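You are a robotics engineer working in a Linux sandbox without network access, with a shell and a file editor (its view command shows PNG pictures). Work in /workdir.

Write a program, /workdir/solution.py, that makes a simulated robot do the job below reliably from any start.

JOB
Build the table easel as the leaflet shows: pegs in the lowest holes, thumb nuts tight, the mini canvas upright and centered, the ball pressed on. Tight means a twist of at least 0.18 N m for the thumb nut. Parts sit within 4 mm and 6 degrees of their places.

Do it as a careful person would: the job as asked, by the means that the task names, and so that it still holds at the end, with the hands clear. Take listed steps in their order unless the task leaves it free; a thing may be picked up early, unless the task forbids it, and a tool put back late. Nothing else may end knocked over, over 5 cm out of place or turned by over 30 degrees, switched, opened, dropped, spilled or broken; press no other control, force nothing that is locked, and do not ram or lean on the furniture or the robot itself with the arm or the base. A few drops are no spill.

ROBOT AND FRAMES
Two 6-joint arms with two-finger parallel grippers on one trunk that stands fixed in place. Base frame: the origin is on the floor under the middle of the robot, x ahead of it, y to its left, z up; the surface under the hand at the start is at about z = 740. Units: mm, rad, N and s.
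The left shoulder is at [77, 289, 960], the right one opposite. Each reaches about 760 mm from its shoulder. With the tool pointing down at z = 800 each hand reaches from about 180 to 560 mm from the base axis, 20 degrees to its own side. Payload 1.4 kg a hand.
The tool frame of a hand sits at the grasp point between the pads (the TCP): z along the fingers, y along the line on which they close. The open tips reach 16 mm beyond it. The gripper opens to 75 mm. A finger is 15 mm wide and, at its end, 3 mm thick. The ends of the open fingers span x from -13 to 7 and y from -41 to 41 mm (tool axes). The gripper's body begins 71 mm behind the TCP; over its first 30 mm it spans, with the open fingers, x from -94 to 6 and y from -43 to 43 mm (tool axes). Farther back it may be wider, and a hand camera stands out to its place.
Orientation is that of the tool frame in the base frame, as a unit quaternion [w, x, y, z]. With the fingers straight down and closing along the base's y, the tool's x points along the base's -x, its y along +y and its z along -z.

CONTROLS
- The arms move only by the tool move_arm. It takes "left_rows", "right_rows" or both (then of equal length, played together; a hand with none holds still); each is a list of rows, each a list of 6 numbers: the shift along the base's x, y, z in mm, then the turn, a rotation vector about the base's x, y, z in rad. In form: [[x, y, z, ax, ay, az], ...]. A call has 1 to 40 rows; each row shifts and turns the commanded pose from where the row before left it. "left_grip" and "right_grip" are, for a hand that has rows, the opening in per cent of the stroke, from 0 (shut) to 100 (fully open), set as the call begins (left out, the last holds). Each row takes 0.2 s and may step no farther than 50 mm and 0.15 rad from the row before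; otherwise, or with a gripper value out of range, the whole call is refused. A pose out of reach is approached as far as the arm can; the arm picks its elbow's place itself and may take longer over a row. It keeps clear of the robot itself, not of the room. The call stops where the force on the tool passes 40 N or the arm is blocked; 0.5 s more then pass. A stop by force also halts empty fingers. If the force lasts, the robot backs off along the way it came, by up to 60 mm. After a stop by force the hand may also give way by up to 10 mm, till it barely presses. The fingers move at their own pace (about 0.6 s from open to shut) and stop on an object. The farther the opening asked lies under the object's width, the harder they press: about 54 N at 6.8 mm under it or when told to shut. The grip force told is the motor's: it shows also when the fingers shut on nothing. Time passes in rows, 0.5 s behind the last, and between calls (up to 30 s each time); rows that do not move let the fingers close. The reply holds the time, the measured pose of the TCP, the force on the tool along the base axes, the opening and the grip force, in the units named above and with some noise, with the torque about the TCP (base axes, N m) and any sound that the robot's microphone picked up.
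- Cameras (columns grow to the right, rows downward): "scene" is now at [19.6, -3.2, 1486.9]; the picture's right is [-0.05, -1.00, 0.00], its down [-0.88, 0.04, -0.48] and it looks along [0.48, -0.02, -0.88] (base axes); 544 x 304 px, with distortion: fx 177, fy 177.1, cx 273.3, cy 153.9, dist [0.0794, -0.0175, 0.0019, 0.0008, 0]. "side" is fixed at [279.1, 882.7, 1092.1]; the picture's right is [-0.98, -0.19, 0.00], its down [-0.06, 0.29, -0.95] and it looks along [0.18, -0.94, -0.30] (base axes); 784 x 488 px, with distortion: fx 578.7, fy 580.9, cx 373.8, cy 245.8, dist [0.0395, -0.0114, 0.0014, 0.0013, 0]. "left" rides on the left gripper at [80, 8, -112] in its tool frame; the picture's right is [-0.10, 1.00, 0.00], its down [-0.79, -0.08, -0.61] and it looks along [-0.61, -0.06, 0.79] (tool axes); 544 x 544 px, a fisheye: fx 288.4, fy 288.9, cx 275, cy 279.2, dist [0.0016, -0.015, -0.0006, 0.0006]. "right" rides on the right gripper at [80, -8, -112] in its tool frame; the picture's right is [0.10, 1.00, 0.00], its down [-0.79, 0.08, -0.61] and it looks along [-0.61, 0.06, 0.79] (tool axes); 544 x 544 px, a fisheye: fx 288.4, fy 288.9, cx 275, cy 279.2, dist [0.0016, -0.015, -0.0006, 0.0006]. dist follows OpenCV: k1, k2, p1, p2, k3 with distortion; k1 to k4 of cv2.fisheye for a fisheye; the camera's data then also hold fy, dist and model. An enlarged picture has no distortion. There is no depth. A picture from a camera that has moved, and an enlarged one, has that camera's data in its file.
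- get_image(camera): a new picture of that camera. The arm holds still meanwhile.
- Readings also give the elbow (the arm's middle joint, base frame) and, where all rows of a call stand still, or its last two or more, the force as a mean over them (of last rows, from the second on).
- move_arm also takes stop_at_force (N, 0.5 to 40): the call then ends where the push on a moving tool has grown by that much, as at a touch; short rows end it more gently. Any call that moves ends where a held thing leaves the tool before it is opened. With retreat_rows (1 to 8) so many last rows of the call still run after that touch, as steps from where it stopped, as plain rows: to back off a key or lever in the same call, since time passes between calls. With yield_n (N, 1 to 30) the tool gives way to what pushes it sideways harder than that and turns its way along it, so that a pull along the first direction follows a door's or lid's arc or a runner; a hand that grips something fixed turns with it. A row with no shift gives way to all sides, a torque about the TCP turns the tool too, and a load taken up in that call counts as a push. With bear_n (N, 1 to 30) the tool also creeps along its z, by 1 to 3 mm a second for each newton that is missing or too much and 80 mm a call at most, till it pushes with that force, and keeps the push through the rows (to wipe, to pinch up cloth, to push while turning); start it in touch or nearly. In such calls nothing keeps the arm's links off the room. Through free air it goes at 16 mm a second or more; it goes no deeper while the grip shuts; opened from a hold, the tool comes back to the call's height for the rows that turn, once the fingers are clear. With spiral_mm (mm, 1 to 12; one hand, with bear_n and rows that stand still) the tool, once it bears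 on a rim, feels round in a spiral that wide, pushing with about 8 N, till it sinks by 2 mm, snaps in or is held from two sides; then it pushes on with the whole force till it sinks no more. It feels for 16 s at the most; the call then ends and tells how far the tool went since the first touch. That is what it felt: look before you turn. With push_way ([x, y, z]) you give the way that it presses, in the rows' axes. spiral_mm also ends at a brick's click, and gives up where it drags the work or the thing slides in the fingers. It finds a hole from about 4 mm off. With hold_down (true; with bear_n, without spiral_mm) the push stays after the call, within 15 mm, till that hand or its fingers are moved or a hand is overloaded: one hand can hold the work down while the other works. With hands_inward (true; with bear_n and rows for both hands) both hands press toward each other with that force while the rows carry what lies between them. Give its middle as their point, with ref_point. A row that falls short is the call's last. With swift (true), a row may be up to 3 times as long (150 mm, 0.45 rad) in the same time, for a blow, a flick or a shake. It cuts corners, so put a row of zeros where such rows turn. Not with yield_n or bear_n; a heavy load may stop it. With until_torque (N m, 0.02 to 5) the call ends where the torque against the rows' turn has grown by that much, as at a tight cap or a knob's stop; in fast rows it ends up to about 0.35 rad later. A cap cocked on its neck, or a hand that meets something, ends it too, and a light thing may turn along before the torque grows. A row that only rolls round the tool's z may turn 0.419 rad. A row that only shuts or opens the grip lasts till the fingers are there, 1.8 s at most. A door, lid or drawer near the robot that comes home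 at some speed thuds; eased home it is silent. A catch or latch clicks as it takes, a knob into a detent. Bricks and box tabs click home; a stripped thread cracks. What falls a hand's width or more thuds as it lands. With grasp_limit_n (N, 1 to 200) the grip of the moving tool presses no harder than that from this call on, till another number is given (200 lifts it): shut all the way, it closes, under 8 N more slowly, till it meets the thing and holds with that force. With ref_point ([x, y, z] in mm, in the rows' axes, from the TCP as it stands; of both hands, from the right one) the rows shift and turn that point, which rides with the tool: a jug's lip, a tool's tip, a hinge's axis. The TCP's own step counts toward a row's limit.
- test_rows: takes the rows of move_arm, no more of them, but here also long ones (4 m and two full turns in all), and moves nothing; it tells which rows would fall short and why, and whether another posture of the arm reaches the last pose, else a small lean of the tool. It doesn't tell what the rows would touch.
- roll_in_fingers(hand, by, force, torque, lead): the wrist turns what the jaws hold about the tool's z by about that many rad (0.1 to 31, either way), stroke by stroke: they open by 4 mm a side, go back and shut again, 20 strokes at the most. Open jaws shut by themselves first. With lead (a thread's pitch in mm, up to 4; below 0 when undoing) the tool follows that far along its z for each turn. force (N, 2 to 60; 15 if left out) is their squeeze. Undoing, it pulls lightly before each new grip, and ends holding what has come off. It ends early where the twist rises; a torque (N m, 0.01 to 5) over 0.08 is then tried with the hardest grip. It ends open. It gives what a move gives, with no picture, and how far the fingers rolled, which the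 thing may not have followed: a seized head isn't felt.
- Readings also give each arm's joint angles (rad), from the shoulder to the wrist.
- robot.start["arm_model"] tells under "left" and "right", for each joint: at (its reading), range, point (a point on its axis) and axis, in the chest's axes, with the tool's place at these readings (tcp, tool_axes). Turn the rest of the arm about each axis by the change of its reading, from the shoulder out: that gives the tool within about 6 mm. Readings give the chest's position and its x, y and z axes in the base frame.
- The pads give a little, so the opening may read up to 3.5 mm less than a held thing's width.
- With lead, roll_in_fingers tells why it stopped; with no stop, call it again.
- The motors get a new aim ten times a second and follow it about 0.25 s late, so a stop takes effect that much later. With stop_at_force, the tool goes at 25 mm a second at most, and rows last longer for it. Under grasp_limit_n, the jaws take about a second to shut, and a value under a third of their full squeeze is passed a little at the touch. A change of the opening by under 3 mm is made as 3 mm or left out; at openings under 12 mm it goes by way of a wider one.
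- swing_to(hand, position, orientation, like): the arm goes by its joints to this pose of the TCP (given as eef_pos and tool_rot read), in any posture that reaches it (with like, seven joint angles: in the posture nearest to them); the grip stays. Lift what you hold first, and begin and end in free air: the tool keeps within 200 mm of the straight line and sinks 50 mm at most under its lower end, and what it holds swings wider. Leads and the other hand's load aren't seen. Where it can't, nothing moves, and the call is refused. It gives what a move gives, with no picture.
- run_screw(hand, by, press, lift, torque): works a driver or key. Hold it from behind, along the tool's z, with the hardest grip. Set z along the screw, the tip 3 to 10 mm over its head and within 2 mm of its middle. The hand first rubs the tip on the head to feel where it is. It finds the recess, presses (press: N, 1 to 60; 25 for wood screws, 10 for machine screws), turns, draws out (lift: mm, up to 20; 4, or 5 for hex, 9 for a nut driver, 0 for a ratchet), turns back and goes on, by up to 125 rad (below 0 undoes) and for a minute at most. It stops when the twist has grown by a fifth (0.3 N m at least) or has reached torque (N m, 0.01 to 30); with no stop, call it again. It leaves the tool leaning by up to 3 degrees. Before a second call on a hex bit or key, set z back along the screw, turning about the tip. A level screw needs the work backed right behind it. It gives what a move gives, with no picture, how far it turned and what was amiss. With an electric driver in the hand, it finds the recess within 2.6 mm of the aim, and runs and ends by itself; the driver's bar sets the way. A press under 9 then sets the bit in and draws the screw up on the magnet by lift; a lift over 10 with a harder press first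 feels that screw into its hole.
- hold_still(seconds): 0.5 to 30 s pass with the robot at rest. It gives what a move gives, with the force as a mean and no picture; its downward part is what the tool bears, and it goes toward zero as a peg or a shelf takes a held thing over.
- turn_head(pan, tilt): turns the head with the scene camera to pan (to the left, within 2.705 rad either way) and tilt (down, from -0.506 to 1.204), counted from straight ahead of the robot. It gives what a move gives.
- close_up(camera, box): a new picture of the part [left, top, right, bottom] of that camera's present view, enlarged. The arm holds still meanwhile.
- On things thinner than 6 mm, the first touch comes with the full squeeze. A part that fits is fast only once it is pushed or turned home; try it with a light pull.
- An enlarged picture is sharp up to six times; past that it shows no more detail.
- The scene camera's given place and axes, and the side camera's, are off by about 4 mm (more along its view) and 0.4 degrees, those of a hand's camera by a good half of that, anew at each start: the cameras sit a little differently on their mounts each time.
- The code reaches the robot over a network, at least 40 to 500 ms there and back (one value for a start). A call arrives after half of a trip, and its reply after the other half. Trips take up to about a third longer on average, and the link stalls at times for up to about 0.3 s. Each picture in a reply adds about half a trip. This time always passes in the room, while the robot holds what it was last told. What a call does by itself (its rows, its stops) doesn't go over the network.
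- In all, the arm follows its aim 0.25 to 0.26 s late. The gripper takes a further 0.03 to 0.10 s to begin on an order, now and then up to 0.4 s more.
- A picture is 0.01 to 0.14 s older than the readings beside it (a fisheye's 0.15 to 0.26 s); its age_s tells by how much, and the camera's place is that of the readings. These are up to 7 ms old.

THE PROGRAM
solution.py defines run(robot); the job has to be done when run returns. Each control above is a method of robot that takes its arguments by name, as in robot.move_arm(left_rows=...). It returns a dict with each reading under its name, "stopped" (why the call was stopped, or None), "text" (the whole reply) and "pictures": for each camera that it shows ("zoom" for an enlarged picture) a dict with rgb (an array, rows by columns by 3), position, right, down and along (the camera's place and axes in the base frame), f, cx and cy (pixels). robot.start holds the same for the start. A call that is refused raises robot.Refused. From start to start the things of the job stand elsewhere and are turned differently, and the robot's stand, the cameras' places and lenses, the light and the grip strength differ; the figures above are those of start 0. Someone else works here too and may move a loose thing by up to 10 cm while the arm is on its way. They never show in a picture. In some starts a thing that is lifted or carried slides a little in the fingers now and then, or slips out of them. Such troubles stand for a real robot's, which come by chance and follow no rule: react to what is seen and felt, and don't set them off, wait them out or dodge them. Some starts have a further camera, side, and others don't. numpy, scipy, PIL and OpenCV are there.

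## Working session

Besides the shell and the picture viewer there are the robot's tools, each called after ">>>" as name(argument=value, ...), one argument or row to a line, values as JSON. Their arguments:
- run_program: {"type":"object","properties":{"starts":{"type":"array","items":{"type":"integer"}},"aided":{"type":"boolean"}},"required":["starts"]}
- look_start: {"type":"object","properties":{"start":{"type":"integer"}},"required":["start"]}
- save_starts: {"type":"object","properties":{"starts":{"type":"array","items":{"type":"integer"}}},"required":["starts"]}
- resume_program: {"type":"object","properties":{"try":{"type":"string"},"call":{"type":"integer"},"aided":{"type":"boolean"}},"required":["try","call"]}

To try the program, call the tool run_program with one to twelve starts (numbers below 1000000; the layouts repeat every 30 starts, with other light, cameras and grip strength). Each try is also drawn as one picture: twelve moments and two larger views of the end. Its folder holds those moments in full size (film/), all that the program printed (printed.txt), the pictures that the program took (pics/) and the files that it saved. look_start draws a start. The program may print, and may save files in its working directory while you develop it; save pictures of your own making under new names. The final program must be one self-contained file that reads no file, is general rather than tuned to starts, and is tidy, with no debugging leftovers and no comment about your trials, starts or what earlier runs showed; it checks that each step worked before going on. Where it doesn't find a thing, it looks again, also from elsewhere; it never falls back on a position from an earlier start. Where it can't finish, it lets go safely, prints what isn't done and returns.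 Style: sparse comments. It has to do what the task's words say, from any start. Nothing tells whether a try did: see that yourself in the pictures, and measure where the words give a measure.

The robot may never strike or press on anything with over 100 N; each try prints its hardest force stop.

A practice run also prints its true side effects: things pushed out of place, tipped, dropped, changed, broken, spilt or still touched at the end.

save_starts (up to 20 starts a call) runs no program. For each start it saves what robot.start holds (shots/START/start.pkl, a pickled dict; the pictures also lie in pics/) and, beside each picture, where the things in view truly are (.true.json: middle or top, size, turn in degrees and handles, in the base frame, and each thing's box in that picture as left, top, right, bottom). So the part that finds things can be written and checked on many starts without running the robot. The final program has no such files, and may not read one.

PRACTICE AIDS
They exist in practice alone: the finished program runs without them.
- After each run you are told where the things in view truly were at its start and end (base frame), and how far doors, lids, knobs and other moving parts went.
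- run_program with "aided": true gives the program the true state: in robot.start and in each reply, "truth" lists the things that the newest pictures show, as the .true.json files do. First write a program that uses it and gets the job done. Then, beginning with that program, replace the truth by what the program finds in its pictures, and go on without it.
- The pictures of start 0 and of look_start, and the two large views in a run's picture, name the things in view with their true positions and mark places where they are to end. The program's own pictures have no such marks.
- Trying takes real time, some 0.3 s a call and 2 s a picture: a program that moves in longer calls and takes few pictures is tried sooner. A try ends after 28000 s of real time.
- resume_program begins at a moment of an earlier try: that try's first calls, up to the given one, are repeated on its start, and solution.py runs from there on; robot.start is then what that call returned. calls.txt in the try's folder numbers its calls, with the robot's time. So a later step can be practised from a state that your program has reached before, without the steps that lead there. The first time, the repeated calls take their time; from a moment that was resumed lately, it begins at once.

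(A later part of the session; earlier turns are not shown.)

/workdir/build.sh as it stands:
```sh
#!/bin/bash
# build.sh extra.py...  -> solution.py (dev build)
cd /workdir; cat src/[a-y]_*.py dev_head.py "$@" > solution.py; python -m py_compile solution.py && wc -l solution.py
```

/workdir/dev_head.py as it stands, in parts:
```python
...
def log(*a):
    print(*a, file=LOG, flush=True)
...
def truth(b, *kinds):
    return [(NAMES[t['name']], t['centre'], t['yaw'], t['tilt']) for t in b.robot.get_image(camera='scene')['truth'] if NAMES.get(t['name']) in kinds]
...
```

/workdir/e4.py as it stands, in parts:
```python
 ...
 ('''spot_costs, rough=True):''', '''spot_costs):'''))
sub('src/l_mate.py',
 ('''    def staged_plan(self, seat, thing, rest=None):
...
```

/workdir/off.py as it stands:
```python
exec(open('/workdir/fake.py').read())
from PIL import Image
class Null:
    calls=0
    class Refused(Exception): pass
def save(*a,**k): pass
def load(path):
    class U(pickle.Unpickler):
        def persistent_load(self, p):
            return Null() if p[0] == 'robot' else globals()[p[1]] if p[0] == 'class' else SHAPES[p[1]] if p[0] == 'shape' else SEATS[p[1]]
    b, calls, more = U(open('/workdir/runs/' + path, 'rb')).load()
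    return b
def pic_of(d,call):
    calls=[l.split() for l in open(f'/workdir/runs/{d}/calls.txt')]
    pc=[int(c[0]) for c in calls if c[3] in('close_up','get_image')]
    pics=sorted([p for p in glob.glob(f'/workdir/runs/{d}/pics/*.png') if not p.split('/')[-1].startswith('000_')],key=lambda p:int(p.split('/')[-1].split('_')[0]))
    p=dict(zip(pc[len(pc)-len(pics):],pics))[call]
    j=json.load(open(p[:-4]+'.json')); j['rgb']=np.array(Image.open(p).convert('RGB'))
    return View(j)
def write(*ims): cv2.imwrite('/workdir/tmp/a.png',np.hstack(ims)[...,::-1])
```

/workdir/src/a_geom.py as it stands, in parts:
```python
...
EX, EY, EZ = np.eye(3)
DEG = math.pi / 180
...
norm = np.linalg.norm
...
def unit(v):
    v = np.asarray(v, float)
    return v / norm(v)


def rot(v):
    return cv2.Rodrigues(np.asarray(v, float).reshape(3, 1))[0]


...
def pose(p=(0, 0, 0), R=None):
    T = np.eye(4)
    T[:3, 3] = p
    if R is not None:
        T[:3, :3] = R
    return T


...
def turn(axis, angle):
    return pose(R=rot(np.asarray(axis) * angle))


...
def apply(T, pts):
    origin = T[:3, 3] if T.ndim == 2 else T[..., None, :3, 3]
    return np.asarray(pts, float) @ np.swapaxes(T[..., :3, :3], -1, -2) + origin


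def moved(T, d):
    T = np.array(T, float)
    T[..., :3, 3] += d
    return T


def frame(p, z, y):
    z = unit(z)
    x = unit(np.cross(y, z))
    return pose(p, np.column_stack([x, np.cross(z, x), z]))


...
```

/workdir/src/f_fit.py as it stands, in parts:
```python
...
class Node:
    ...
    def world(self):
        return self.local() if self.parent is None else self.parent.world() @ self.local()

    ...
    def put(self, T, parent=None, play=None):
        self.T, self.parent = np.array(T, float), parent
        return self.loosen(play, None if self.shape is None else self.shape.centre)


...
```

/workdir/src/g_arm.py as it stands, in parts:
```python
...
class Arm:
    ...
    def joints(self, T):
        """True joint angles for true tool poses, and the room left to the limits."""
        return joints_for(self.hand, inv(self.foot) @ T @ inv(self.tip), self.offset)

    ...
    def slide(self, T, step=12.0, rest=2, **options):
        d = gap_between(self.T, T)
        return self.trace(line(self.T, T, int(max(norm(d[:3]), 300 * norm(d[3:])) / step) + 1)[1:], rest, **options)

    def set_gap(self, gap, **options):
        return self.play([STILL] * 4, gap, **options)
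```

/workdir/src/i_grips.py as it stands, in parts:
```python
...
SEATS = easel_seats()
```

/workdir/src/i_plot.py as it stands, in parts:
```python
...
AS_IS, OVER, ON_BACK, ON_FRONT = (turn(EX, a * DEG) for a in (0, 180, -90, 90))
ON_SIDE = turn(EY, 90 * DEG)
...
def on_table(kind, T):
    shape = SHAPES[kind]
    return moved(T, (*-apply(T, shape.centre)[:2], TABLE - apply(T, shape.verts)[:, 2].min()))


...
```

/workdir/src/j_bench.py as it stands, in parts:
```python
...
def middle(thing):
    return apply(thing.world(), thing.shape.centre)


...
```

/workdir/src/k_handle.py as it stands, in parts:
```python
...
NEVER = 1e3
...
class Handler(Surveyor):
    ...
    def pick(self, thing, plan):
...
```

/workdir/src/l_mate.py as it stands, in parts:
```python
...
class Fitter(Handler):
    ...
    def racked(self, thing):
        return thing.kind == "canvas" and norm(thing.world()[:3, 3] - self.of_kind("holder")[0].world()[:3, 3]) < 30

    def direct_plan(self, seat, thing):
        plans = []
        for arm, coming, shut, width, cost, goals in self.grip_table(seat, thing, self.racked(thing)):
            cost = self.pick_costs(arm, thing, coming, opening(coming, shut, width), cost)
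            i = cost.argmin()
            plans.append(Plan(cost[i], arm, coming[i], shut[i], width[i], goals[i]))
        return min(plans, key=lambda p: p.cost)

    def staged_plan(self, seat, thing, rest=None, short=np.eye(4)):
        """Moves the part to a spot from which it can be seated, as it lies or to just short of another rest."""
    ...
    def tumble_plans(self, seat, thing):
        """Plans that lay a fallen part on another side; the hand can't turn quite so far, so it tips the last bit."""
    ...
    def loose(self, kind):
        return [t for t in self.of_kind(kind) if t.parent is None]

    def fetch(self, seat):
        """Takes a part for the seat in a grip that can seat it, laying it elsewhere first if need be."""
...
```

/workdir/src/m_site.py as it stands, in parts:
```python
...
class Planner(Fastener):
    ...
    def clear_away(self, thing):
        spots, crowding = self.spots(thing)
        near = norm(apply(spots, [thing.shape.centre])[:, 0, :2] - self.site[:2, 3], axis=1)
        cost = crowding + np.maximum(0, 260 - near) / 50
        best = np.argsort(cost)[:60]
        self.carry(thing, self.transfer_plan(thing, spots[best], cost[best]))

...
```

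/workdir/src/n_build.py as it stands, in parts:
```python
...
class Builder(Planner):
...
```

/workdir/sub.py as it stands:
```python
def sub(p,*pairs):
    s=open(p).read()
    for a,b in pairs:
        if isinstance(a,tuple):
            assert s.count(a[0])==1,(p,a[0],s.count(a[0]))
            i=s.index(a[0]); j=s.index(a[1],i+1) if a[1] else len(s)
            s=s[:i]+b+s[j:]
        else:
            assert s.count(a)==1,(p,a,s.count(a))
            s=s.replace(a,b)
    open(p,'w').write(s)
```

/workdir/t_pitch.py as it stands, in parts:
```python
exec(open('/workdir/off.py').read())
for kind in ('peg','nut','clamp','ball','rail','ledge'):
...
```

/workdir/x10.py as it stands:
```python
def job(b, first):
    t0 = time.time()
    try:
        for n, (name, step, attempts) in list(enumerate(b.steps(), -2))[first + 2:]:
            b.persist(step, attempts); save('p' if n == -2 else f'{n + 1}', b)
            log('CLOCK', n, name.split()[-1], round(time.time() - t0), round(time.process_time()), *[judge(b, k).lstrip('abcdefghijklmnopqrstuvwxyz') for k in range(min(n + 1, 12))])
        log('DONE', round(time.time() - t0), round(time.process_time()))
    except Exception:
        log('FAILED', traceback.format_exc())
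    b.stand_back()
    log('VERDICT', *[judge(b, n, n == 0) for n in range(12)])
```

```bash
cd /workdir && cat src/l_nut.py src/m_site.py src/n_build.py
```

```text
# ---------------------------------------------------------------- the thumb nuts and the ball

NOTCH = 7.5 * DEG
KNOB_PITCHES = np.arange(-6, 7) * NOTCH
KNOB_GRIPS = np.array([frame((0, 0, 13), rot(EY * a) @ -EZ, EY) @ shift(z=-PAD) for a in KNOB_PITCHES])
KNOB_GAP, TWIST = 37.0, 0.28


class Fastener(Fitter):
    def knob_frame(self, seat):
        return pose(self.seated[seat].world()[:3, 3], self.beam()[:3, :3])

    def stroke_plan(self, seat, wanted):
        """The arm, the grip and the angle of the longest stroke round a knob's axis, up to the notches wanted."""
        grips = np.array([turn(EZ, -a * NOTCH) for a in range(48)]) @ KNOB_GRIPS[:, None]
        T = self.knob_frame(seat) @ grips
        runs = np.stack([T, T @ shift(z=-30)], 2)
        bodies = [t for t in self.things if t is not self.seated[seat]] + self.fixtures
        plans = []
        for arm in self.arms:
            q, room = arm.joints(runs)
            ok = (room > (0.12, 0.05)).all(-1) & (np.abs(q - np.roll(q, 1, 1)).max((2, 3)) < 0.35)
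            ok[ok] = self.room_cost(arm, runs[ok], np.full(ok.sum(), KNOB_GAP + 3), bodies) < 3
            notches = np.cumprod([np.roll(ok, -k, 1) for k in range(wanted + 1)], 0).sum(0) - 1
            merit = notches - 2 * np.abs(KNOB_PITCHES + 2 * NOTCH)[:, None] + np.clip(room[..., 0], 0, 0.5)
            best = np.unravel_index(merit.argmax(), merit.shape)
            plans.append((merit[best], arm, grips[best], notches[best] * NOTCH))
        return max(plans, key=lambda p: p[0])[1:]

    def straddle(self, seat, wanted):
        """Sets open fingers round a knob that has been put on."""
        arm, grip, span = self.stroke_plan(seat, wanted)
        log("STROKE", arm.hand, span / DEG)
        if span < min(2, wanted - 1) * NOTCH:
            raise Trouble(f"no hand can work the {seat.kind}")
        self.park(self.other(arm))
        self.go(arm, arm.joints(self.knob_frame(seat) @ grip @ shift(z=-30))[0], KNOB_GAP + 3)
        for back in (12, 0):
            self.find_seated(arm, seat)
            arm.slide(self.knob_frame(seat) @ grip @ shift(z=-back), 6, trust=0.4)
        return arm, grip, span

    def wind(self, arm, seat, grip, angle, pace=NOTCH, **options):
        """Swings the hand round the stud to that angle from the start of its stroke."""
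        W = self.knob_frame(seat) @ shift(z=-1)
        now = 1.5 - wrap(yaw_of(inv(W) @ arm.T @ inv(grip)) + 1.5)
        angles = np.linspace(now, angle, int(abs(angle - now) / pace) + 2)[1:]
        return arm.trace([W @ turn(EZ, -a) @ grip for a in angles], 1, 3, **options)

    def tighten(self, seat):
        """Runs the nut down in long strokes, then makes it tight in a slow one that stops at the twist."""
        arm, grip, span = self.straddle(seat, 21)
        turned, unseen, snug = 0.0, 0.0, False
        while turned < 60:
            angle, pace, stop = (min(span, 26 * DEG), 1.5 * DEG, TWIST) if snug else (span, NOTCH, TWIST / 2)
            reply = self.wind(arm, seat, grip, angle, pace, gap=0, trust=0, until_torque=stop)
            twist = np.dot(reply[arm.hand + "_wrist_torque"], self.beam()[:3, 2])
            met, gripped = "torque" in (arm.stopped or ""), 21 < arm.gap < 28
            log("  stroke", snug, met, round(twist, 2), arm.gap, arm.force)
            if not gripped or arm.stopped and not met:
                self.seated[seat].doubted = True
                raise Trouble("the fingers lost the nut")
            tight, snug = snug and (met or twist > TWIST + 0.04), met or twist > 0.2
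            self.wind(arm, seat, grip, 0, gap=KNOB_GAP, trust=0.3)
            turned, unseen = turned + angle, unseen + angle
            if unseen > 7 or snug:
                unseen = 0.0
                self.find_seated(arm, seat, RIVALS[:3] if tight else ())
                if tight and self.height(seat) < 2.2:
                    self.fastened.add(seat)
                    return self.withdraw(arm)
        raise Trouble("the nut doesn't get tight")

    def press(self, seat):
        """Pushes the ball till it snaps on, keeping the hand on the mast's line as the arm bends."""
        arm = self.straddle(seat, 1)[0]
        for most in (18, 26, 33):
            arm.set_gap(0)
            T, way, depth, snapped = arm.T, self.way_out(seat), 0, False
            while 21 < arm.gap < 28 and depth < 50 and not (snapped or arm.stopped or arm.force @ way > most):
                depth += 2
                snapped = "snap" in arm.trace([moved(T, -way * depth)], trust=0.8, pushing=way)["text"]
                log("  press", depth, arm.force, snapped)
            if not arm.stopped:
                arm.trace(line(moved(T, -way * depth), moved(T, -way), 5), trust=0)
            if snapped:
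                lean = apply(self.guide(seat), seat.lead) - apply(self.beam(), seat.lead)
                log("  LEAN", self.beam()[:3, :3].T @ lean)
                arm.slide(moved(T, -way - lean + (lean @ way) * way), 2, trust=0)
            arm.set_gap(KNOB_GAP)
            if snapped:
                self.fastened.add(seat)
                return self.withdraw(arm)
            self.find_seated(arm, seat)
            arm.slide(T, 3, trust=1)
        self.seated[seat].doubted = True
        raise Trouble("the ball doesn't snap on")


# ---------------------------------------------------------------- choosing where the easel is built

STAGING = 2.0
YARD = Shape(GREY).box((-125, 125), (-107, 107), (0, 60)).done()


def built_before(seat, T):
    """Stand-ins for the easel on a base at T as it is when the seat's turn comes."""
    return [Node(T, shape=SHAPES["base"])] + [Node(T @ BEAM @ s.poses[0], shape=SHAPES[s.kind])
                                              for s in SEATS[:SEATS.index(seat)]]


class Planner(Fastener):
    def menu(self, seat):
        """Runs of tool poses (base's axes) that seat a part clear of the easel, their openings, and costs by arm."""
        thing, on_table = self.of_kind(seat.kind)[-seat.side], shift(0, 0, TABLE)
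        coming, shut, width, dislike = grips_for(thing, seat.kind == "canvas")
        taking = np.array([self.pick_costs(a, thing, coming, opening(coming, shut, width), dislike) for a in self.arms])
        if seat.kind != "canvas":
            taking = np.minimum(taking, dislike + STAGING)
        runs, grip, which = seat.runs(shut, width)
        runs, gaps, cost = BEAM @ runs, np.minimum(75, width[grip] + 10), np.full((2, len(runs)), NEVER)
        for row, values in zip(cost, taking):
            np.minimum.at(row, which, values[:, None] + 0 * which)
        keep = np.flatnonzero((cost.min(0) < NEVER) & (runs[:, 0, 2, 2] < 0.3))
        keep = keep[np.argsort(cost.min(0)[keep] + self.rng.uniform(0, 2, len(keep)))[:600]]
        for gap in np.unique(gaps[keep]):
            k = keep[gaps[keep] == gap]
            clear = hand_gaps((on_table @ runs[k]).reshape(-1, 4, 4), gap, built_before(seat, on_table), 5)
            cost[:, k] += strain(clear.reshape(len(k), -1).min(1), 7, 1)
        keep = keep[cost.min(0)[keep] < NEVER][:220]
        return runs[keep], gaps[keep], cost[:, keep]

    def movables(self):
        return [t for t in self.things if t.kind in GRIPS and t.kind not in ("base", "canvas") and t.parent is None]

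    def clear(self, area):
        for thing in self.movables():
            if part_gaps(thing.kind, thing.world()[None], [area], False)[0] < 0:
                self.clear_away(thing)

    def hemmed_in(self, thing):
        """Whether the easel, once it has grown, would keep the hands from a part."""
        seat = [s for s in SEATS if s.kind == thing.kind][-1]
        later = self.taking_cost(thing, [t for t in self.things if t.kind != "base"] + built_before(seat, self.site))
        return later > 8 and later > self.taking_cost(thing) + 4

    def sites(self):
        """Poses of the base from which every part can be seated, and their costs."""
        grid = [(x, y, a) for x in np.arange(self.edge + 100, 560, 20) for y in np.arange(-200, 241, 25)
                for a in np.arange(24) * 15 * DEG]
        T = np.array([shift(x, y, TABLE) @ turn(EZ, a) for x, y, a in grid] + [self.base().world()])
        T = T[apply(T, CLOUDS["base"])[..., 0].min(1) > self.edge + 3]
        fixed = [t for t in self.things if t.kind in ("holder", "block", "canvas")] + self.fixtures
        cost = strain(part_gaps("base", T, fixed + [self.lane()], False), 40, 10)
        for thing in self.movables():
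            own = apply(np.linalg.inv(T), apply(thing.world(), CLOUDS[thing.kind][::3]))
            cost += 1.2 * (np.abs(own[..., :2]) < YARD.high[:2]).all(2).any(1)
        menus = {seat: self.menu(seat) for seat in SEATS}
        for seat in sorted(SEATS, key=lambda s: len(menus[s][0])):
            T, cost = T[cost < NEVER], cost[cost < NEVER]
            runs, _, extra = menus[seat]
            for k in batches(len(T), 100):
                ends = T[k, None, None] @ runs[:, [0, -1]]
                cost[k] += np.min([self.reach_cost(a, ends) + e for a, e in zip(self.arms, extra)], (0, 2), initial=NEVER)
        best = np.argsort(cost)[:40]
        T, cost = T[best], cost[best]
        for i in np.flatnonzero(cost < NEVER):
            for seat, (runs, gaps, extra) in menus.items():
                free, hindered = [], []
                for arm, e in zip(self.arms, extra):
                    plain = self.reach_cost(arm, T[i] @ runs) + e
                    k = np.argsort(plain)[:12]
                    poses = (T[i] @ runs[k]).reshape(-1, 4, 4)
                    limbs = Space(arm, None, built_before(seat, T[i]) + fixed, 0).limbs(arm.joints(poses)[0]) + 4
                    clear = np.minimum(limbs, hand_gaps(poses, gaps[k].max(), fixed + [PLATFORM], NEVER))
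                    free.append(plain.min())
                    hindered.append((plain[k] + strain(clear.reshape(len(k), -1).min(1), 20, 4)).min())
                cost[i] += min(hindered) - min(free)
        return T[cost < NEVER], cost[cost < NEVER]

    def carry(self, thing, plan):
        if plan is None:
            raise Trouble(f"the {thing.kind} can't be moved")
        self.pick(thing, plan)
        self.put_down(plan.arm, plan.goal)

    def clear_away(self, thing):
        spots, crowding = self.spots(thing)
        near = norm(apply(spots, [thing.shape.centre])[:, 0, :2] - self.site[:2, 3], axis=1)
        cost = crowding + np.maximum(0, 260 - near) / 50
        best = np.argsort(cost)[:60]
        self.carry(thing, self.transfer_plan(thing, spots[best], cost[best]))

    def make_site(self):
        """Clears the place chosen for the easel and sets the base down there."""
        base = self.base()
        if self.site is None:
            T, cost = self.sites()
            if not len(T):
                raise Trouble("there is no place to build the easel")
            self.site = T[np.argmin(cost - 1.5 * np.isclose(T, base.world()).all((1, 2)))]
            self.reserved = [Node(self.site, shape=YARD), self.lane()]
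            log("SITE", self.site[:3, 3], yaw_of(self.site) / DEG, cost.min())
        self.clear(self.reserved[0])
        for thing in self.movables():
            if self.hemmed_in(thing):
                log("HEMMED", thing.kind)
                self.clear_away(thing)
        for _ in range(4):
            d = gap_between(base.world(), self.site)
            if norm(d[:2]) < 14 and abs(d[5]) < 6 * DEG:
                return
            plan = self.transfer_plan(base, self.site[None], np.zeros(1))
            log("BASE", plan and (plan.arm.hand, plan.cost))
            if plan is None or plan.cost > 12:
                spots = np.array([moved(self.site @ turn(EZ, a * 20 * DEG), (x, y, 0)) for a in range(18)
                                  for x in (0, 40) for y in (-60, 0, 60)])
                spots = spots[apply(spots, CLOUDS["base"])[..., 0].min(1) > self.edge]
                cost = strain(part_gaps("base", spots, [t for t in self.things if t is not base], False), 25, 8)
                halfway = self.transfer_plan(base, spots, cost + np.abs(gap_between(spots, self.site)[:, 5]))
                log("HALFWAY", halfway and (halfway.arm.hand, halfway.cost))
                plan = halfway if plan is None or halfway and halfway.cost + 5 < plan.cost else plan
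            self.carry(base, plan)
            self.look_at(plan.arm, base, 10)
        raise Trouble("the base can't be brought to its place")


# ---------------------------------------------------------------- the job

# How far a nut or the ball may stand out before it is made fast.
HIGHEST_LOOSE = dict(nut=8.5, ball=4.5)


class Builder(Planner):
    def prepare(self):
        for arm in self.arms:
            self.aim_camera(arm)
            arm.follow([PARKED])
        self.first_survey()
        self.base().loosen()
        for arm in self.arms:
            self.calibrate(arm)
            self.park(arm)
        self.align_head()
        self.search()

    def line_up(self, arm, seat):
        """Brings the held part before its seat and returns the pose to seat it in."""
        thing = arm.held
        for _ in range(3):
            cost, P = self.seat_costs(arm, seat, thing, inv(thing.local())[None], np.array([arm.gap]),
                                      self.guide(seat), -2.5)
            log("line up", cost)
            if cost[0] >= NEVER:
                raise Trouble(f"the {thing.kind} is held badly")
            before = thing.local()
            self.go(arm, arm.joints(self.tool_at(arm, seat, P[0], seat.travel + 18))[0])
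            self.check_hold(arm)
            slid = gap_between(before, thing.local())
            if norm(slid[:3]) + 100 * norm(slid[3:]) < 8:
                break
        return P[0]

    def lead_in(self, arm, seat, P, mouths):
        self.at_seat = seat, P
        for mouth in mouths:
            self.thread(arm, seat, P, mouth)
        if seat.kind in HIGHEST_LOOSE:
            arm.slide(self.tool_at(arm, seat, P, 3 if seat.kind == "nut" else 0), 3, trust=0)
        else:
            self.send_home(arm, seat, P)
        self.release(arm, seat, P)
        self.withdraw(arm)
        self.at_seat = None
        self.find_seated(arm, seat, RIVALS)
        self.dismiss_eye()

    def insert(self, seat):
        arm = next((a for a in self.arms if a.held), None) or self.fetch(seat)
        P = self.line_up(arm, seat)
        self.post_eye(arm, seat, P, seat.mouths[0])
        self.sight(arm, seat, P, seat.mouths[0], 14 if seat.kind == "canvas" else 8)
        save(f"{SEATS.index(seat)}h{self.robot.calls}", self, P=P)
        self.lead_in(arm, seat, P, seat.mouths)

    def reseat(self, seat, afresh):
        """Takes hold of a part that doesn't sit as it should and works it home, if need be from the start."""
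        thing, P = self.seated[seat], seat.poses[0]
        plan = self.direct_plan(seat, thing)
        arm = plan.arm
        log("RESEAT", seat.kind, arm.hand, plan.cost, afresh)
        if plan.cost >= NEVER:
            raise Trouble(f"the {seat.kind} can't be taken hold of again")
        self.park(self.other(arm))
        self.go(arm, arm.joints(self.approach(thing.world() @ plan.shut)[2])[0], plan.gap)
        for step in (1, 0):
            self.find_seated(arm, seat)
            arm.slide(self.approach(thing.world() @ plan.shut)[step], 6, trust=0.4)
        self.close_on(thing, plan)
        del self.seated[seat]
        self.at_seat = seat, P
        self.post_eye(arm, seat, P, 10)
        out = self.sight(arm, seat, P, seat.tell, 8)[1]
        mouths = [m for m in seat.mouths if m < out + 2 or afresh and m == seat.mouths[-1]]
        self.lead_in(arm, seat, P, [] if self.covered(seat) else mouths)

    def covered(self, seat):
        return any(s in self.seated and s.kind != seat.kind for s in SEATS[SEATS.index(seat):])

    def astray(self, seat):
        d = self.offset(self.seated[seat], seat, seat.poses[0])
        if seat.kind == "canvas":
            return abs(d[0]) > 2.3 or abs(d[1]) > 4 or norm(d[3:]) > 5 * DEG
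        return norm(np.cross(d[:3], seat.out)) > 5 or norm(np.cross(d[3:], seat.out)) > 7 * DEG

    def sits_well(self, seat):
        loose = seat.kind in HIGHEST_LOOSE and seat not in self.fastened
        return self.height(seat) < (HIGHEST_LOOSE if loose else HIGHEST)[seat.kind] and not self.astray(seat)

    def adopt(self, seat):
        """Looks whether a part that is lost or in doubt is in its place."""
        if seat not in self.seated:
            thing = new_thing(seat.kind, self.guide(seat) @ seat.poses[0])
            self.seated[seat] = thing.put(inv(self.base().world()) @ thing.T, self.base())
            self.things.append(thing)
        self.seated[seat].doubted = False
        if not self.inspect(seat):
            self.mistrust(self.seated[seat])
            self.things.remove(self.seated.pop(seat))
            self.survey()

    def install(self, seat):
        lost = seat not in self.seated and not self.loose(seat.kind) and not any(a.held for a in self.arms)
        if lost or seat in self.seated and self.seated[seat].doubted:
            self.adopt(seat)
        if seat not in self.seated:
            if seat.kind == "canvas":
                self.clear(self.lane())
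            self.insert(seat)
        self.put_right(seat)
        if seat.kind in HIGHEST_LOOSE and seat not in self.fastened:
            (self.tighten if seat.kind == "nut" else self.press)(seat)

    def put_right(self, seat):
        for attempt in range(3):
            if self.sits_well(seat) or self.inspect(seat) and self.sits_well(seat):
                return
            if seat in self.fastened:
                self.fastened.remove(seat)
            else:
                self.reseat(seat, attempt > 0 or seat.kind != "canvas" and self.astray(seat))
        if not self.sits_well(seat):
            raise Trouble(f"the {seat.kind} doesn't sit in its place")

    def check(self, seat):
        if seat in self.seated and not self.inspect(seat):
            raise Trouble(f"the {seat.kind} can't be made out in its place")
        self.install(seat)

    def lay_down(self, arm):
        thing = arm.held
        rest = min(resting(thing.kind), key=lambda T: -T[2, :3] @ thing.taken_from[2, :3])
        spots, cost = self.spots(thing, rest if thing.kind == "canvas" else thing.taken_from)
        runs = self.approach(spots @ inv(thing.local()))
        cost = cost + self.reach_cost(arm, runs)
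        best = np.argsort(cost)[:60]
        bodies = [t for t in self.things if t is not thing] + self.fixtures
        cost = cost[best] + self.room_cost(arm, runs[best], np.full(len(best), min(75, arm.gap + 13)), bodies)
        self.put_down(arm, spots[best[cost.argmin()]])

    def back_out(self, arm, seat, P):
        """Draws the held part off the easel; leaves it there if it bears other parts or doesn't come."""
        way, out = self.way_out(seat), self.offset(arm.held, seat, P)[:3] @ seat.out
        if not self.covered(seat):
            arm.slide(moved(arm.T, way * max(0, seat.travel + 10 - out)), 5, stop_at_force=18)
        if self.covered(seat) or self.offset(arm.held, seat, P)[:3] @ seat.out < seat.mouths[0] - 3:
            self.release(arm, seat, P)
            self.seated[seat].doubted = True

    def free_hands(self, keep=()):
        """Draws the hands back from the work and lays down what they hold, save the kinds to keep."""
        for arm in sorted(self.arms, key=lambda a: a.held is None):
            if arm.held and arm.gap < 2:
                self.mistrust(arm.held)
                self.things.remove(arm.held)
                arm.held = None
            if arm.held is None and arm.gap < KNOB_GAP - 2:
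                arm.set_gap(KNOB_GAP)
            if arm.held and self.at_seat:
                self.back_out(arm, *self.at_seat)
            self.withdraw(arm)
        self.eye = self.at_seat = None
        self.steady.clear()
        for arm in self.arms:
            if arm.held and arm.held.kind not in keep:
                self.park(self.other(arm))
                self.lay_down(arm)

    def persist(self, step, attempts):
        for attempt in range(attempts):
            try:
                if attempt:
                    self.free_hands(["canvas"] * (attempt % 3 > 0))
                    self.survey()
                return step()
            except (Trouble, ValueError, self.robot.Refused) as trouble:
                log("TROUBLE", trouble, "" if isinstance(trouble, Trouble) else traceback.format_exc())
                save(f"t{self.robot.calls}", self)
                if attempt == attempts - 1:
                    raise

    def steps(self):
        """What there is to do, and how often each step may be tried."""
        checked = [s for s in SEATS if s.kind in ("canvas", "clamp", "ball")]
        return ([("finding the parts", self.prepare, 1), ("setting the base down", self.make_site, 8)]
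                + [(f"fitting the {s.kind}", partial(self.install, s), 8) for s in SEATS]
                + [("putting the canvas holder back", self.restore_holder, 4)]
                + [(f"checking the {s.kind}", partial(self.check, s), 3) for s in checked])

    def stand_back(self):
        for step in (self.free_hands, *(partial(self.drop_gently, arm) for arm in self.arms),
                     *(partial(self.park, arm) for arm in self.arms)):
            try:
                step()
            except Exception as trouble:
                print(f"While standing back: {trouble}")

    def drop_gently(self, arm):
        """Lowers what is still held till it rests on something, and lets go."""
        if arm.held:
            arm.slide(moved(arm.T, (TABLE - apply(arm.held.world(), arm.held.shape.verts)[:, 2].min()) * EZ), 5,
                      stop_at_force=8)
            self.let_go(arm)
            self.withdraw(arm)


def run(robot):
    builder = Builder(robot)
    steps = builder.steps()
    try:
        while steps:
            builder.persist(*steps[0][1:])
            del steps[0]
    except Exception as trouble:
        print(f"Stopped: {trouble}. Not done: {', '.join(name for name, _, _ in steps)}.")
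    else:
        print("The easel is built.")
    builder.stand_back()
```

```bash
cd /workdir && cat fake.py && ls runs/039_start1 | grep state && ls runs/039_start17 | grep state; grep SAVED runs/039_start1/log.txt runs/039_start16/log.txt
```

```text
exec(open('/workdir/lib.py').read())
VERB=[False]
def log(*a):
    if VERB[0]: print(*a)
def show(*a): pass
class FakeRobot:
    class Refused(Exception): pass
    def __init__(self,s):
        self.start=pickle.load(open(f'/workdir/shots/{s}/start.pkl','rb')); self.r={k:v for k,v in self.start.items() if k!='pictures'}; self.r['stopped']=None
        self.T={h:from_reading(self.start[h+'_eef_pos'],self.start[h+'_tool_rot']) for h in SIDE}; self.t=0
    def move_arm(self,**kw):
        for h in SIDE:
            for row in kw.get(h+'_rows',[]): self.T[h]=stepped(self.T[h],np.array(row)); self.t+=.2
            if h+'_grip' in kw: self.r[h+'_finger_gap']=kw[h+'_grip']*.75
            q=Rotation.from_matrix(self.T[h][:3,:3]).as_quat(); self.r[h+'_eef_pos']=self.T[h][:3,3]; self.r[h+'_tool_rot']=[q[3],*q[:3]]
        self.t+=.8
        return dict(self.r)
def fake(s,cls,seed=0):
    b=cls(FakeRobot(s)); rng=np.random.default_rng(seed*100+s)
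    b.things=[new_thing(NAMES[t['name']],truth_pose(t),1,1) for t in layout(s)]
    x=b.of_kind('block')[0].T[0,3]+340; b.edge=x-435
    b.fixtures=[Node(np.eye(4),shape=Shape(WHITE).solid([(x+40+a,y,z) for y in (-400,300) for a,z in ((0,740),(150,1010),(250,740))]).done())]
    for a in b.arms:
        a.x=np.clip(rng.normal(size=24),-1.6,1.6)*(seed>0); a.foot,a.tip,a.offset,a.sag=a._unpack(a.x); a._locate(); a.follow([PARKED+a.offset])
    return b
state_0.pkl
state_0h.pkl
state_1.pkl
state_10.pkl
state_10h.pkl
state_11.pkl
state_11h.pkl
state_12.pkl
state_13.pkl
state_14.pkl
state_15.pkl
state_16.pkl
state_1h.pkl
state_2.pkl
state_2h.pkl
state_3.pkl
state_3h.pkl
state_4.pkl
state_4h.pkl
state_5.pkl
state_5h.pkl
state_6.pkl
state_6h.pkl
state_7.pkl
state_7h.pkl
state_8.pkl
state_8h.pkl
state_9.pkl
state_9h.pkl
state_p.pkl
state_t55.pkl
state_0.pkl
state_0h.pkl
state_1.pkl
state_1h.pkl
state_2.pkl
state_2h.pkl
state_3.pkl
state_p.pkl
state_t215.pkl
state_t232.pkl
state_t241.pkl
state_t248.pkl
state_t255.pkl
state_t262.pkl
state_t269.pkl
state_t275.pkl
runs/039_start1/log.txt:SAVED p call 46
runs/039_start1/log.txt:SAVED t55 call 55
runs/039_start1/log.txt:SAVED 0 call 117
runs/039_start1/log.txt:SAVED 0h call 132
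runs/039_start1/log.txt:SAVED 1 call 154
runs/039_start1/log.txt:SAVED 1h call 168
runs/039_start1/log.txt:SAVED 2 call 190
runs/039_start1/log.txt:SAVED 2h call 207
runs/039_start1/log.txt:SAVED 3 call 233
runs/039_start1/log.txt:SAVED 3h call 249
runs/039_start1/log.txt:SAVED 4 call 272
runs/039_start1/log.txt:SAVED 4h call 287
runs/039_start1/log.txt:SAVED 5 call 316
runs/039_start1/log.txt:SAVED 5h call 330
runs/039_start1/log.txt:SAVED 6 call 358
runs/039_start1/log.txt:SAVED 6h call 372
runs/039_start1/log.txt:SAVED 7 call 433
runs/039_start1/log.txt:SAVED 7h call 446
runs/039_start1/log.txt:SAVED 8 call 510
runs/039_start1/log.txt:SAVED 8h call 525
runs/039_start1/log.txt:SAVED 9 call 565
runs/039_start1/log.txt:SAVED 9h call 585
runs/039_start1/log.txt:SAVED 10 call 610
runs/039_start1/log.txt:SAVED 10h call 644
runs/039_start1/log.txt:SAVED 11 call 670
runs/039_start1/log.txt:SAVED 11h call 701
runs/039_start1/log.txt:SAVED 12 call 734
runs/039_start1/log.txt:SAVED 13 call 741
runs/039_start1/log.txt:SAVED 14 call 746
runs/039_start1/log.txt:SAVED 15 call 750
runs/039_start1/log.txt:SAVED 16 call 753
runs/039_start16/log.txt:SAVED p call 48
runs/039_start16/log.txt:SAVED 0 call 99
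runs/039_start16/log.txt:SAVED 0h call 113
runs/039_start16/log.txt:SAVED 1 call 141
runs/039_start16/log.txt:SAVED 1h call 154
runs/039_start16/log.txt:SAVED 2 call 176
runs/039_start16/log.txt:SAVED 2h call 191
runs/039_start16/log.txt:SAVED 3 call 213
runs/039_start16/log.txt:SAVED 3h call 247
runs/039_start16/log.txt:SAVED 4 call 272
runs/039_start16/log.txt:SAVED 4h call 287
runs/039_start16/log.txt:SAVED 5 call 319
runs/039_start16/log.txt:SAVED 5h call 332
runs/039_start16/log.txt:SAVED 6 call 386
runs/039_start16/log.txt:SAVED 6h call 399
runs/039_start16/log.txt:SAVED 7 call 458
runs/039_start16/log.txt:SAVED 7h call 472
runs/039_start16/log.txt:SAVED 8 call 534
runs/039_start16/log.txt:SAVED 8h call 549
runs/039_start16/log.txt:SAVED 9 call 586
runs/039_start16/log.txt:SAVED 9h call 605
runs/039_start16/log.txt:SAVED 10 call 626
runs/039_start16/log.txt:SAVED 10h call 641
runs/039_start16/log.txt:SAVED 11 call 667
runs/039_start16/log.txt:SAVED 11h call 680
runs/039_start16/log.txt:SAVED 12 call 714
runs/039_start16/log.txt:SAVED 13 call 721
runs/039_start16/log.txt:SAVED 14 call 724
runs/039_start16/log.txt:SAVED 15 call 727
runs/039_start16/log.txt:SAVED 16 call 730
```

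```bash
cd /workdir && cat src/[a-y]_*.py > lib.py && tail -5 lib.py >/dev/null; grep -n "NAMES\|def layout" lib.py fake.py t_*.py | head; cat > t_tumble.py <<'E'
import pickle, glob, json, time, traceback
exec(open('/workdir/off.py').read())
np.set_printoptions(precision=2, suppress=True, linewidth=200)
for d, st, n, rests in (('039_start1', 2, 2, [AS_IS]), ('039_start17', 3, 3, [AS_IS]), ('039_start1', 6, 6, [OVER, ON_BACK]), ('039_start16', 7, 7, [OVER, ON_BACK]),
                        ('039_start1', 10, 10, [OVER, ON_BACK, ON_SIDE, ON_FRONT]), ('039_start16', 11, 11, [OVER, ON_BACK, turn(EX, 45 * DEG), turn(EX, 135*DEG)])):
    for R in rests:
        b = load(f'{d}/state_{st}.pkl'); b.steady, b.dropped = set(), set()
        for t in b.things: t.fallen = False
        seat = SEATS[n]; thing = b.loose(seat.kind)[0]
        for t in b.loose(seat.kind)[1:]: b.things.remove(t)
        thing.put(moved(on_table(seat.kind, turn(EZ, 1.0) @ R), middle(thing) * (1, 1, 0)))
        print('==', d, seat.kind, thing.world()[2, :3], middle(thing))
        for moves in range(4):
            t0 = time.time()
            try: plan = b.direct_plan(seat, thing)
            except Trouble as e: print('  trouble', e); break
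            print('  direct', round(plan.cost, 1), thing.world()[2, :3])
            if plan.cost < 4 + 3 * moves: break
            p = b.staged_plan(seat, thing); print('  staged', p and round(p.cost, 1))
            if not p and plan.cost >= NEVER:
                ps = [p for p in b.tumble_plans(seat, thing) if p]
                print('  tumble', [round(p.cost, 1) for p in ps], round(time.time() - t0, 1))
                if not ps: break
                p = min(ps, key=lambda p: p.cost)
                G = p.goal; i = np.abs(G[2, :3]).argmax(); print('   goal up', G[2, :3])
                fix = frame((0,0,0), np.sign(G[2, i]) * G[:3, i], G[:3, (i + 1) % 3]); 
                ax = np.cross(np.sign(G[2, i]) * G[:3, i], EZ); 
                if seat.kind in ('clamp',) or abs(G[2,2])>0.9: G = pose(R=rot(unit(ax) * math.asin(min(1, norm(ax))))) @ G
                else:
                    z = G[:3, 2]; zz = unit(z * (1, 1, 0)); ax = np.cross(z, zz); G = pose(R=rot(unit(ax) * math.asin(norm(ax)))) @ G
                thing.put(moved(on_table(seat.kind, G), apply(p.goal, thing.shape.centre) * (1, 1, 0)))
            elif p: thing.put(p.goal)
            else: break
E
python t_tumble.py
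```

```text
fake.py:20:    b.things=[new_thing(NAMES[t['name']],truth_pose(t),1,1) for t in layout(s)]
t_col.py:12:        k=NAMES[t['name']]; m=np.zeros(X.shape,np.uint8)
t_det.py:20:        k=NAMES[tr['name']]; T=truth_pose(tr); c=[t for t in things if t.kind==k]
t_fl.py:6:    T=[truth_pose(t) for t in layout(s-30) if NAMES[t['name']]==k][0]; c=SHAPES[k].centre; row=[]
== 039_start1 peg [0. 0. 1.] [375.01  49.42 759.  ]
  direct 1000.0 [0. 0. 1.]
  staged None
  tumble [np.float64(4.1), np.float64(5.1), np.float64(9.6), np.float64(5.1), np.float64(5.1), np.float64(4.6), np.float64(5.1), np.float64(9.1), np.float64(4.6), np.float64(4.6)] 11.3
   goal up [0.   0.98 0.22]
  direct 2.0 [ 0.  1. -0.]
== 039_start17 peg [0. 0. 1.] [ 255.76 -239.44  759.  ]
  direct 1000.0 [0. 0. 1.]
  staged None
  tumble [np.float64(8.6), np.float64(4.2), np.float64(8.6), np.float64(8.6), np.float64(5.4), np.float64(4.6), np.float64(5.4), np.float64(9.0)] 13.5
   goal up [ 0.49 -0.85  0.22]
  direct 2.1 [ 0.5  -0.87 -0.  ]
== 039_start1 nut [ 0.  0. -1.] [ 490.14 -330.57  747.  ]
  direct 1000.0 [ 0.  0. -1.]
  staged None
  tumble [np.float64(6.0), np.float64(6.0), np.float64(10.1), np.float64(6.0), np.float64(9.4), np.float64(9.0), np.float64(6.0), np.float64(10.7), np.float64(5.6), np.float64(6.0), np.float64(16.3), np.float64(5.6), np.float64(6.0), np.float64(5.6), np.float64(5.6), np.float64(5.6), np.float64(13.1)] 21.3
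   goal up [-0.98  0.   -0.22]
  direct 1.6 [-1.  0.  0.]
== 039_start1 nut [ 0. -1.  0.] [ 490.14 -330.57  752.75]
  direct 3.1 [ 0. -1.  0.]
== 039_start16 nut [ 0.  0. -1.] [646.57 131.3  747.  ]
  direct 1000.0 [ 0.  0. -1.]
  staged None
  tumble [np.float64(4.8), np.float64(4.8), np.float64(4.8), np.float64(4.8), np.float64(4.8), np.float64(5.0), np.float64(4.8), np.float64(6.8), np.float64(5.0), np.float64(9.4), np.float64(7.8), np.float64(7.8)] 21.7
   goal up [ 0.25 -0.94 -0.22]
  direct 0.5 [ 0.26 -0.97  0.  ]
== 039_start16 nut [ 0. -1.  0.] [646.57 131.3  752.75]
  direct 2.7 [ 0. -1.  0.]
== 039_start1 clamp [ 0.  0. -1.] [720.46  51.13 753.5 ]
  direct 1000.0 [ 0.  0. -1.]
  staged None
  tumble [] 1.8
== 039_start1 clamp [ 0. -1.  0.] [720.46  51.13 769.  ]
  direct 1000.0 [ 0. -1.  0.]
  staged None
  tumble [np.float64(1.7)] 1.9
   goal up [-0.   -0.22  0.98]
  direct 0.8 [0. 0. 1.]
== 039_start1 clamp [-1.  0.  0.] [720.46  51.13 765.  ]
  direct 1000.0 [-1.  0.  0.]
  staged None
  tumble [np.float64(4.7)] 1.6
   goal up [-0.22  0.98  0.  ]
  direct 0.1 [ 0.  1. -0.]
== 039_start1 clamp [0. 1. 0.] [720.46  51.13 769.  ]
  direct 1000.0 [0. 1. 0.]
  staged 1.4
  direct 0.1 [0. 1. 0.]
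== 039_start16 ball [ 0.  0. -1.] [ 451.11 -224.08  751.48]
  direct 1000.0 [ 0.  0. -1.]
  staged None
  tumble [np.float64(0.8), np.float64(4.2), np.float64(0.8), np.float64(1.8), np.float64(0.8), np.float64(6.9), np.float64(1.0), np.float64(0.5), np.float64(0.8), np.float64(1.2), np.float64(0.5), np.float64(0.8), np.float64(5.4), np.float64(0.5), np.float64(1.3), np.float64(8.8), np.float64(0.5), np.float64(0.8), np.float64(10.0), np.float64(0.8), np.float64(8.7)] 15.4
   goal up [-0.49  0.85 -0.22]
  direct 0.0 [-0.5   0.87  0.  ]
== 039_start16 ball [ 0. -1.  0.] [ 451.11 -224.08  753.06]
  direct 0.7 [ 0. -1.  0.]
== 039_start16 ball [0.   0.71 0.71] [ 451.11 -224.08  754.03]
  direct 0.0 [0.   0.71 0.71]
== 039_start16 ball [ 0.    0.71 -0.71] [ 451.11 -224.08  751.95]
  direct 1000.0 [ 0.    0.71 -0.71]
  staged 1.3
  direct 0.7 [ 0.    0.71 -0.71]
```

```bash
cd /workdir && python - <<'E'
from sub import sub
sub('src/l_mate.py', ("""            if plan.cost >= NEVER:
                break
            self.pick(thing, plan)
            return plan.arm
""", """            if plan.cost < NEVER:
                self.pick(thing, plan)
                return plan.arm
            if self.racked(thing):
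                break
            self.clear_away(thing)
"""))
E
cat > x15.py <<'E'
def old(robot, path):
    b, more = load(robot, path)
    b.__dict__.setdefault('steady', set()); b.__dict__.setdefault('dropped', set())
    for t in b.things: t.__dict__.setdefault('fallen', False)
    return b
def run(robot):
    b = old(robot, 'DIR/state_NN.pkl'); n = NN
    arm = b.fetch(SEATS[n])
    T = arm.T
    best = None
    for a in (ANGLE, -ANGLE):
        G = moved(T @ turn(EY, a * DEG), HEIGHT * EZ)
        room = arm.joints(G)[1]
        if best is None or room > best[0]: best = room, G
    arm.slide(best[1])
    arm.set_gap(60); arm.set_gap(0)
    log('DROPPED', truth(b, SEATS[n].kind))
    steps = b.steps()
    Builder.steps = lambda self: steps[:n + 3]
    job(b, n)
E
cat > drop.sh <<'E'
#!/bin/bash
# drop.sh dir n angle height
sed "s/DIR/$1/; s/NN/$2/g; s/ANGLE/$3/g; s/HEIGHT/$4/" x15.py > tmp/x15.py; ./build.sh x10.py tmp/x15.py
E
chmod +x drop.sh; ./drop.sh 039_start1 6 50 70
```

```text
2856 solution.py
```

>>> resume_program(
  try="039_start1",
  call=358,
  aided=true,
)

```text
start 1: the program ran to its end; ended at 1105 s after 107 calls; force stops 0; side effects: none; picture: runs/042_start1/film.png
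truly, at the start (base frame, mm): easel base middle [551.0, 133.0, 764.0], turned 5.0 degrees; easel upright middle [566.0, 399.0, 748.0], turned -11.0 degrees; ledge peg middle [392.0, -389.0, 747.0], turned -2.0 degrees; easel upright middle [451.0, 337.0, 748.0], turned 12.0 degrees; ledge peg middle [378.0, 53.0, 747.0], turned -51.0 degrees; canvas ledge middle [574.0, -83.0, 750.0], turned 20.0 degrees; cross rail middle [549.0, -243.0, 748.0], turned 17.0 degrees; easel mast middle [378.0, 291.0, 746.0], turned 0.0 degrees; mini canvas middle [738.0, 366.0, 821.0], turned -99.0 degrees; canvas clamp middle [723.0, 56.0, 753.0], turned -112.0 degrees; thumb nut middle [494.0, -326.0, 747.0], turned -168.0 degrees; thumb nut middle [420.0, -159.0, 747.0], turned 130.0 degrees; mast ball middle [729.0, -206.0, 751.0], turned -16.0 degrees; peg holder middle [410.0, -300.0, 755.0], turned -90.0 degrees
truly, at the end (base frame, mm): easel base middle [422.0, -97.0, 764.0], turned 89.0 degrees; easel upright middle [432.0, -162.0, 848.0], turned 88.0 degrees; ledge peg middle [445.0, -162.0, 803.0], turned 93.0 degrees; easel upright middle [434.0, -32.0, 848.0], turned 89.0 degrees; ledge peg middle [446.0, -32.0, 803.0], turned 63.0 degrees; canvas ledge middle [452.0, -98.0, 821.0], turned 89.0 degrees; cross rail middle [421.0, -98.0, 916.0], turned 89.0 degrees; easel mast middle [378.0, 291.0, 746.0], turned 0.0 degrees; mini canvas middle [738.0, 366.0, 821.0], turned -99.0 degrees; canvas clamp middle [723.0, 56.0, 753.0], turned -112.0 degrees; thumb nut middle [531.0, -318.0, 747.0], turned -168.0 degrees; thumb nut middle [417.0, -162.0, 930.0], turned 37.0 degrees; mast ball middle [729.0, -206.0, 751.0], turned -16.0 degrees; peg holder middle [410.0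, -300.0, 755.0], turned -90.0 degrees; wine charm box middle [430.0, -740.0, 753.0], turned -82.0 degrees
```

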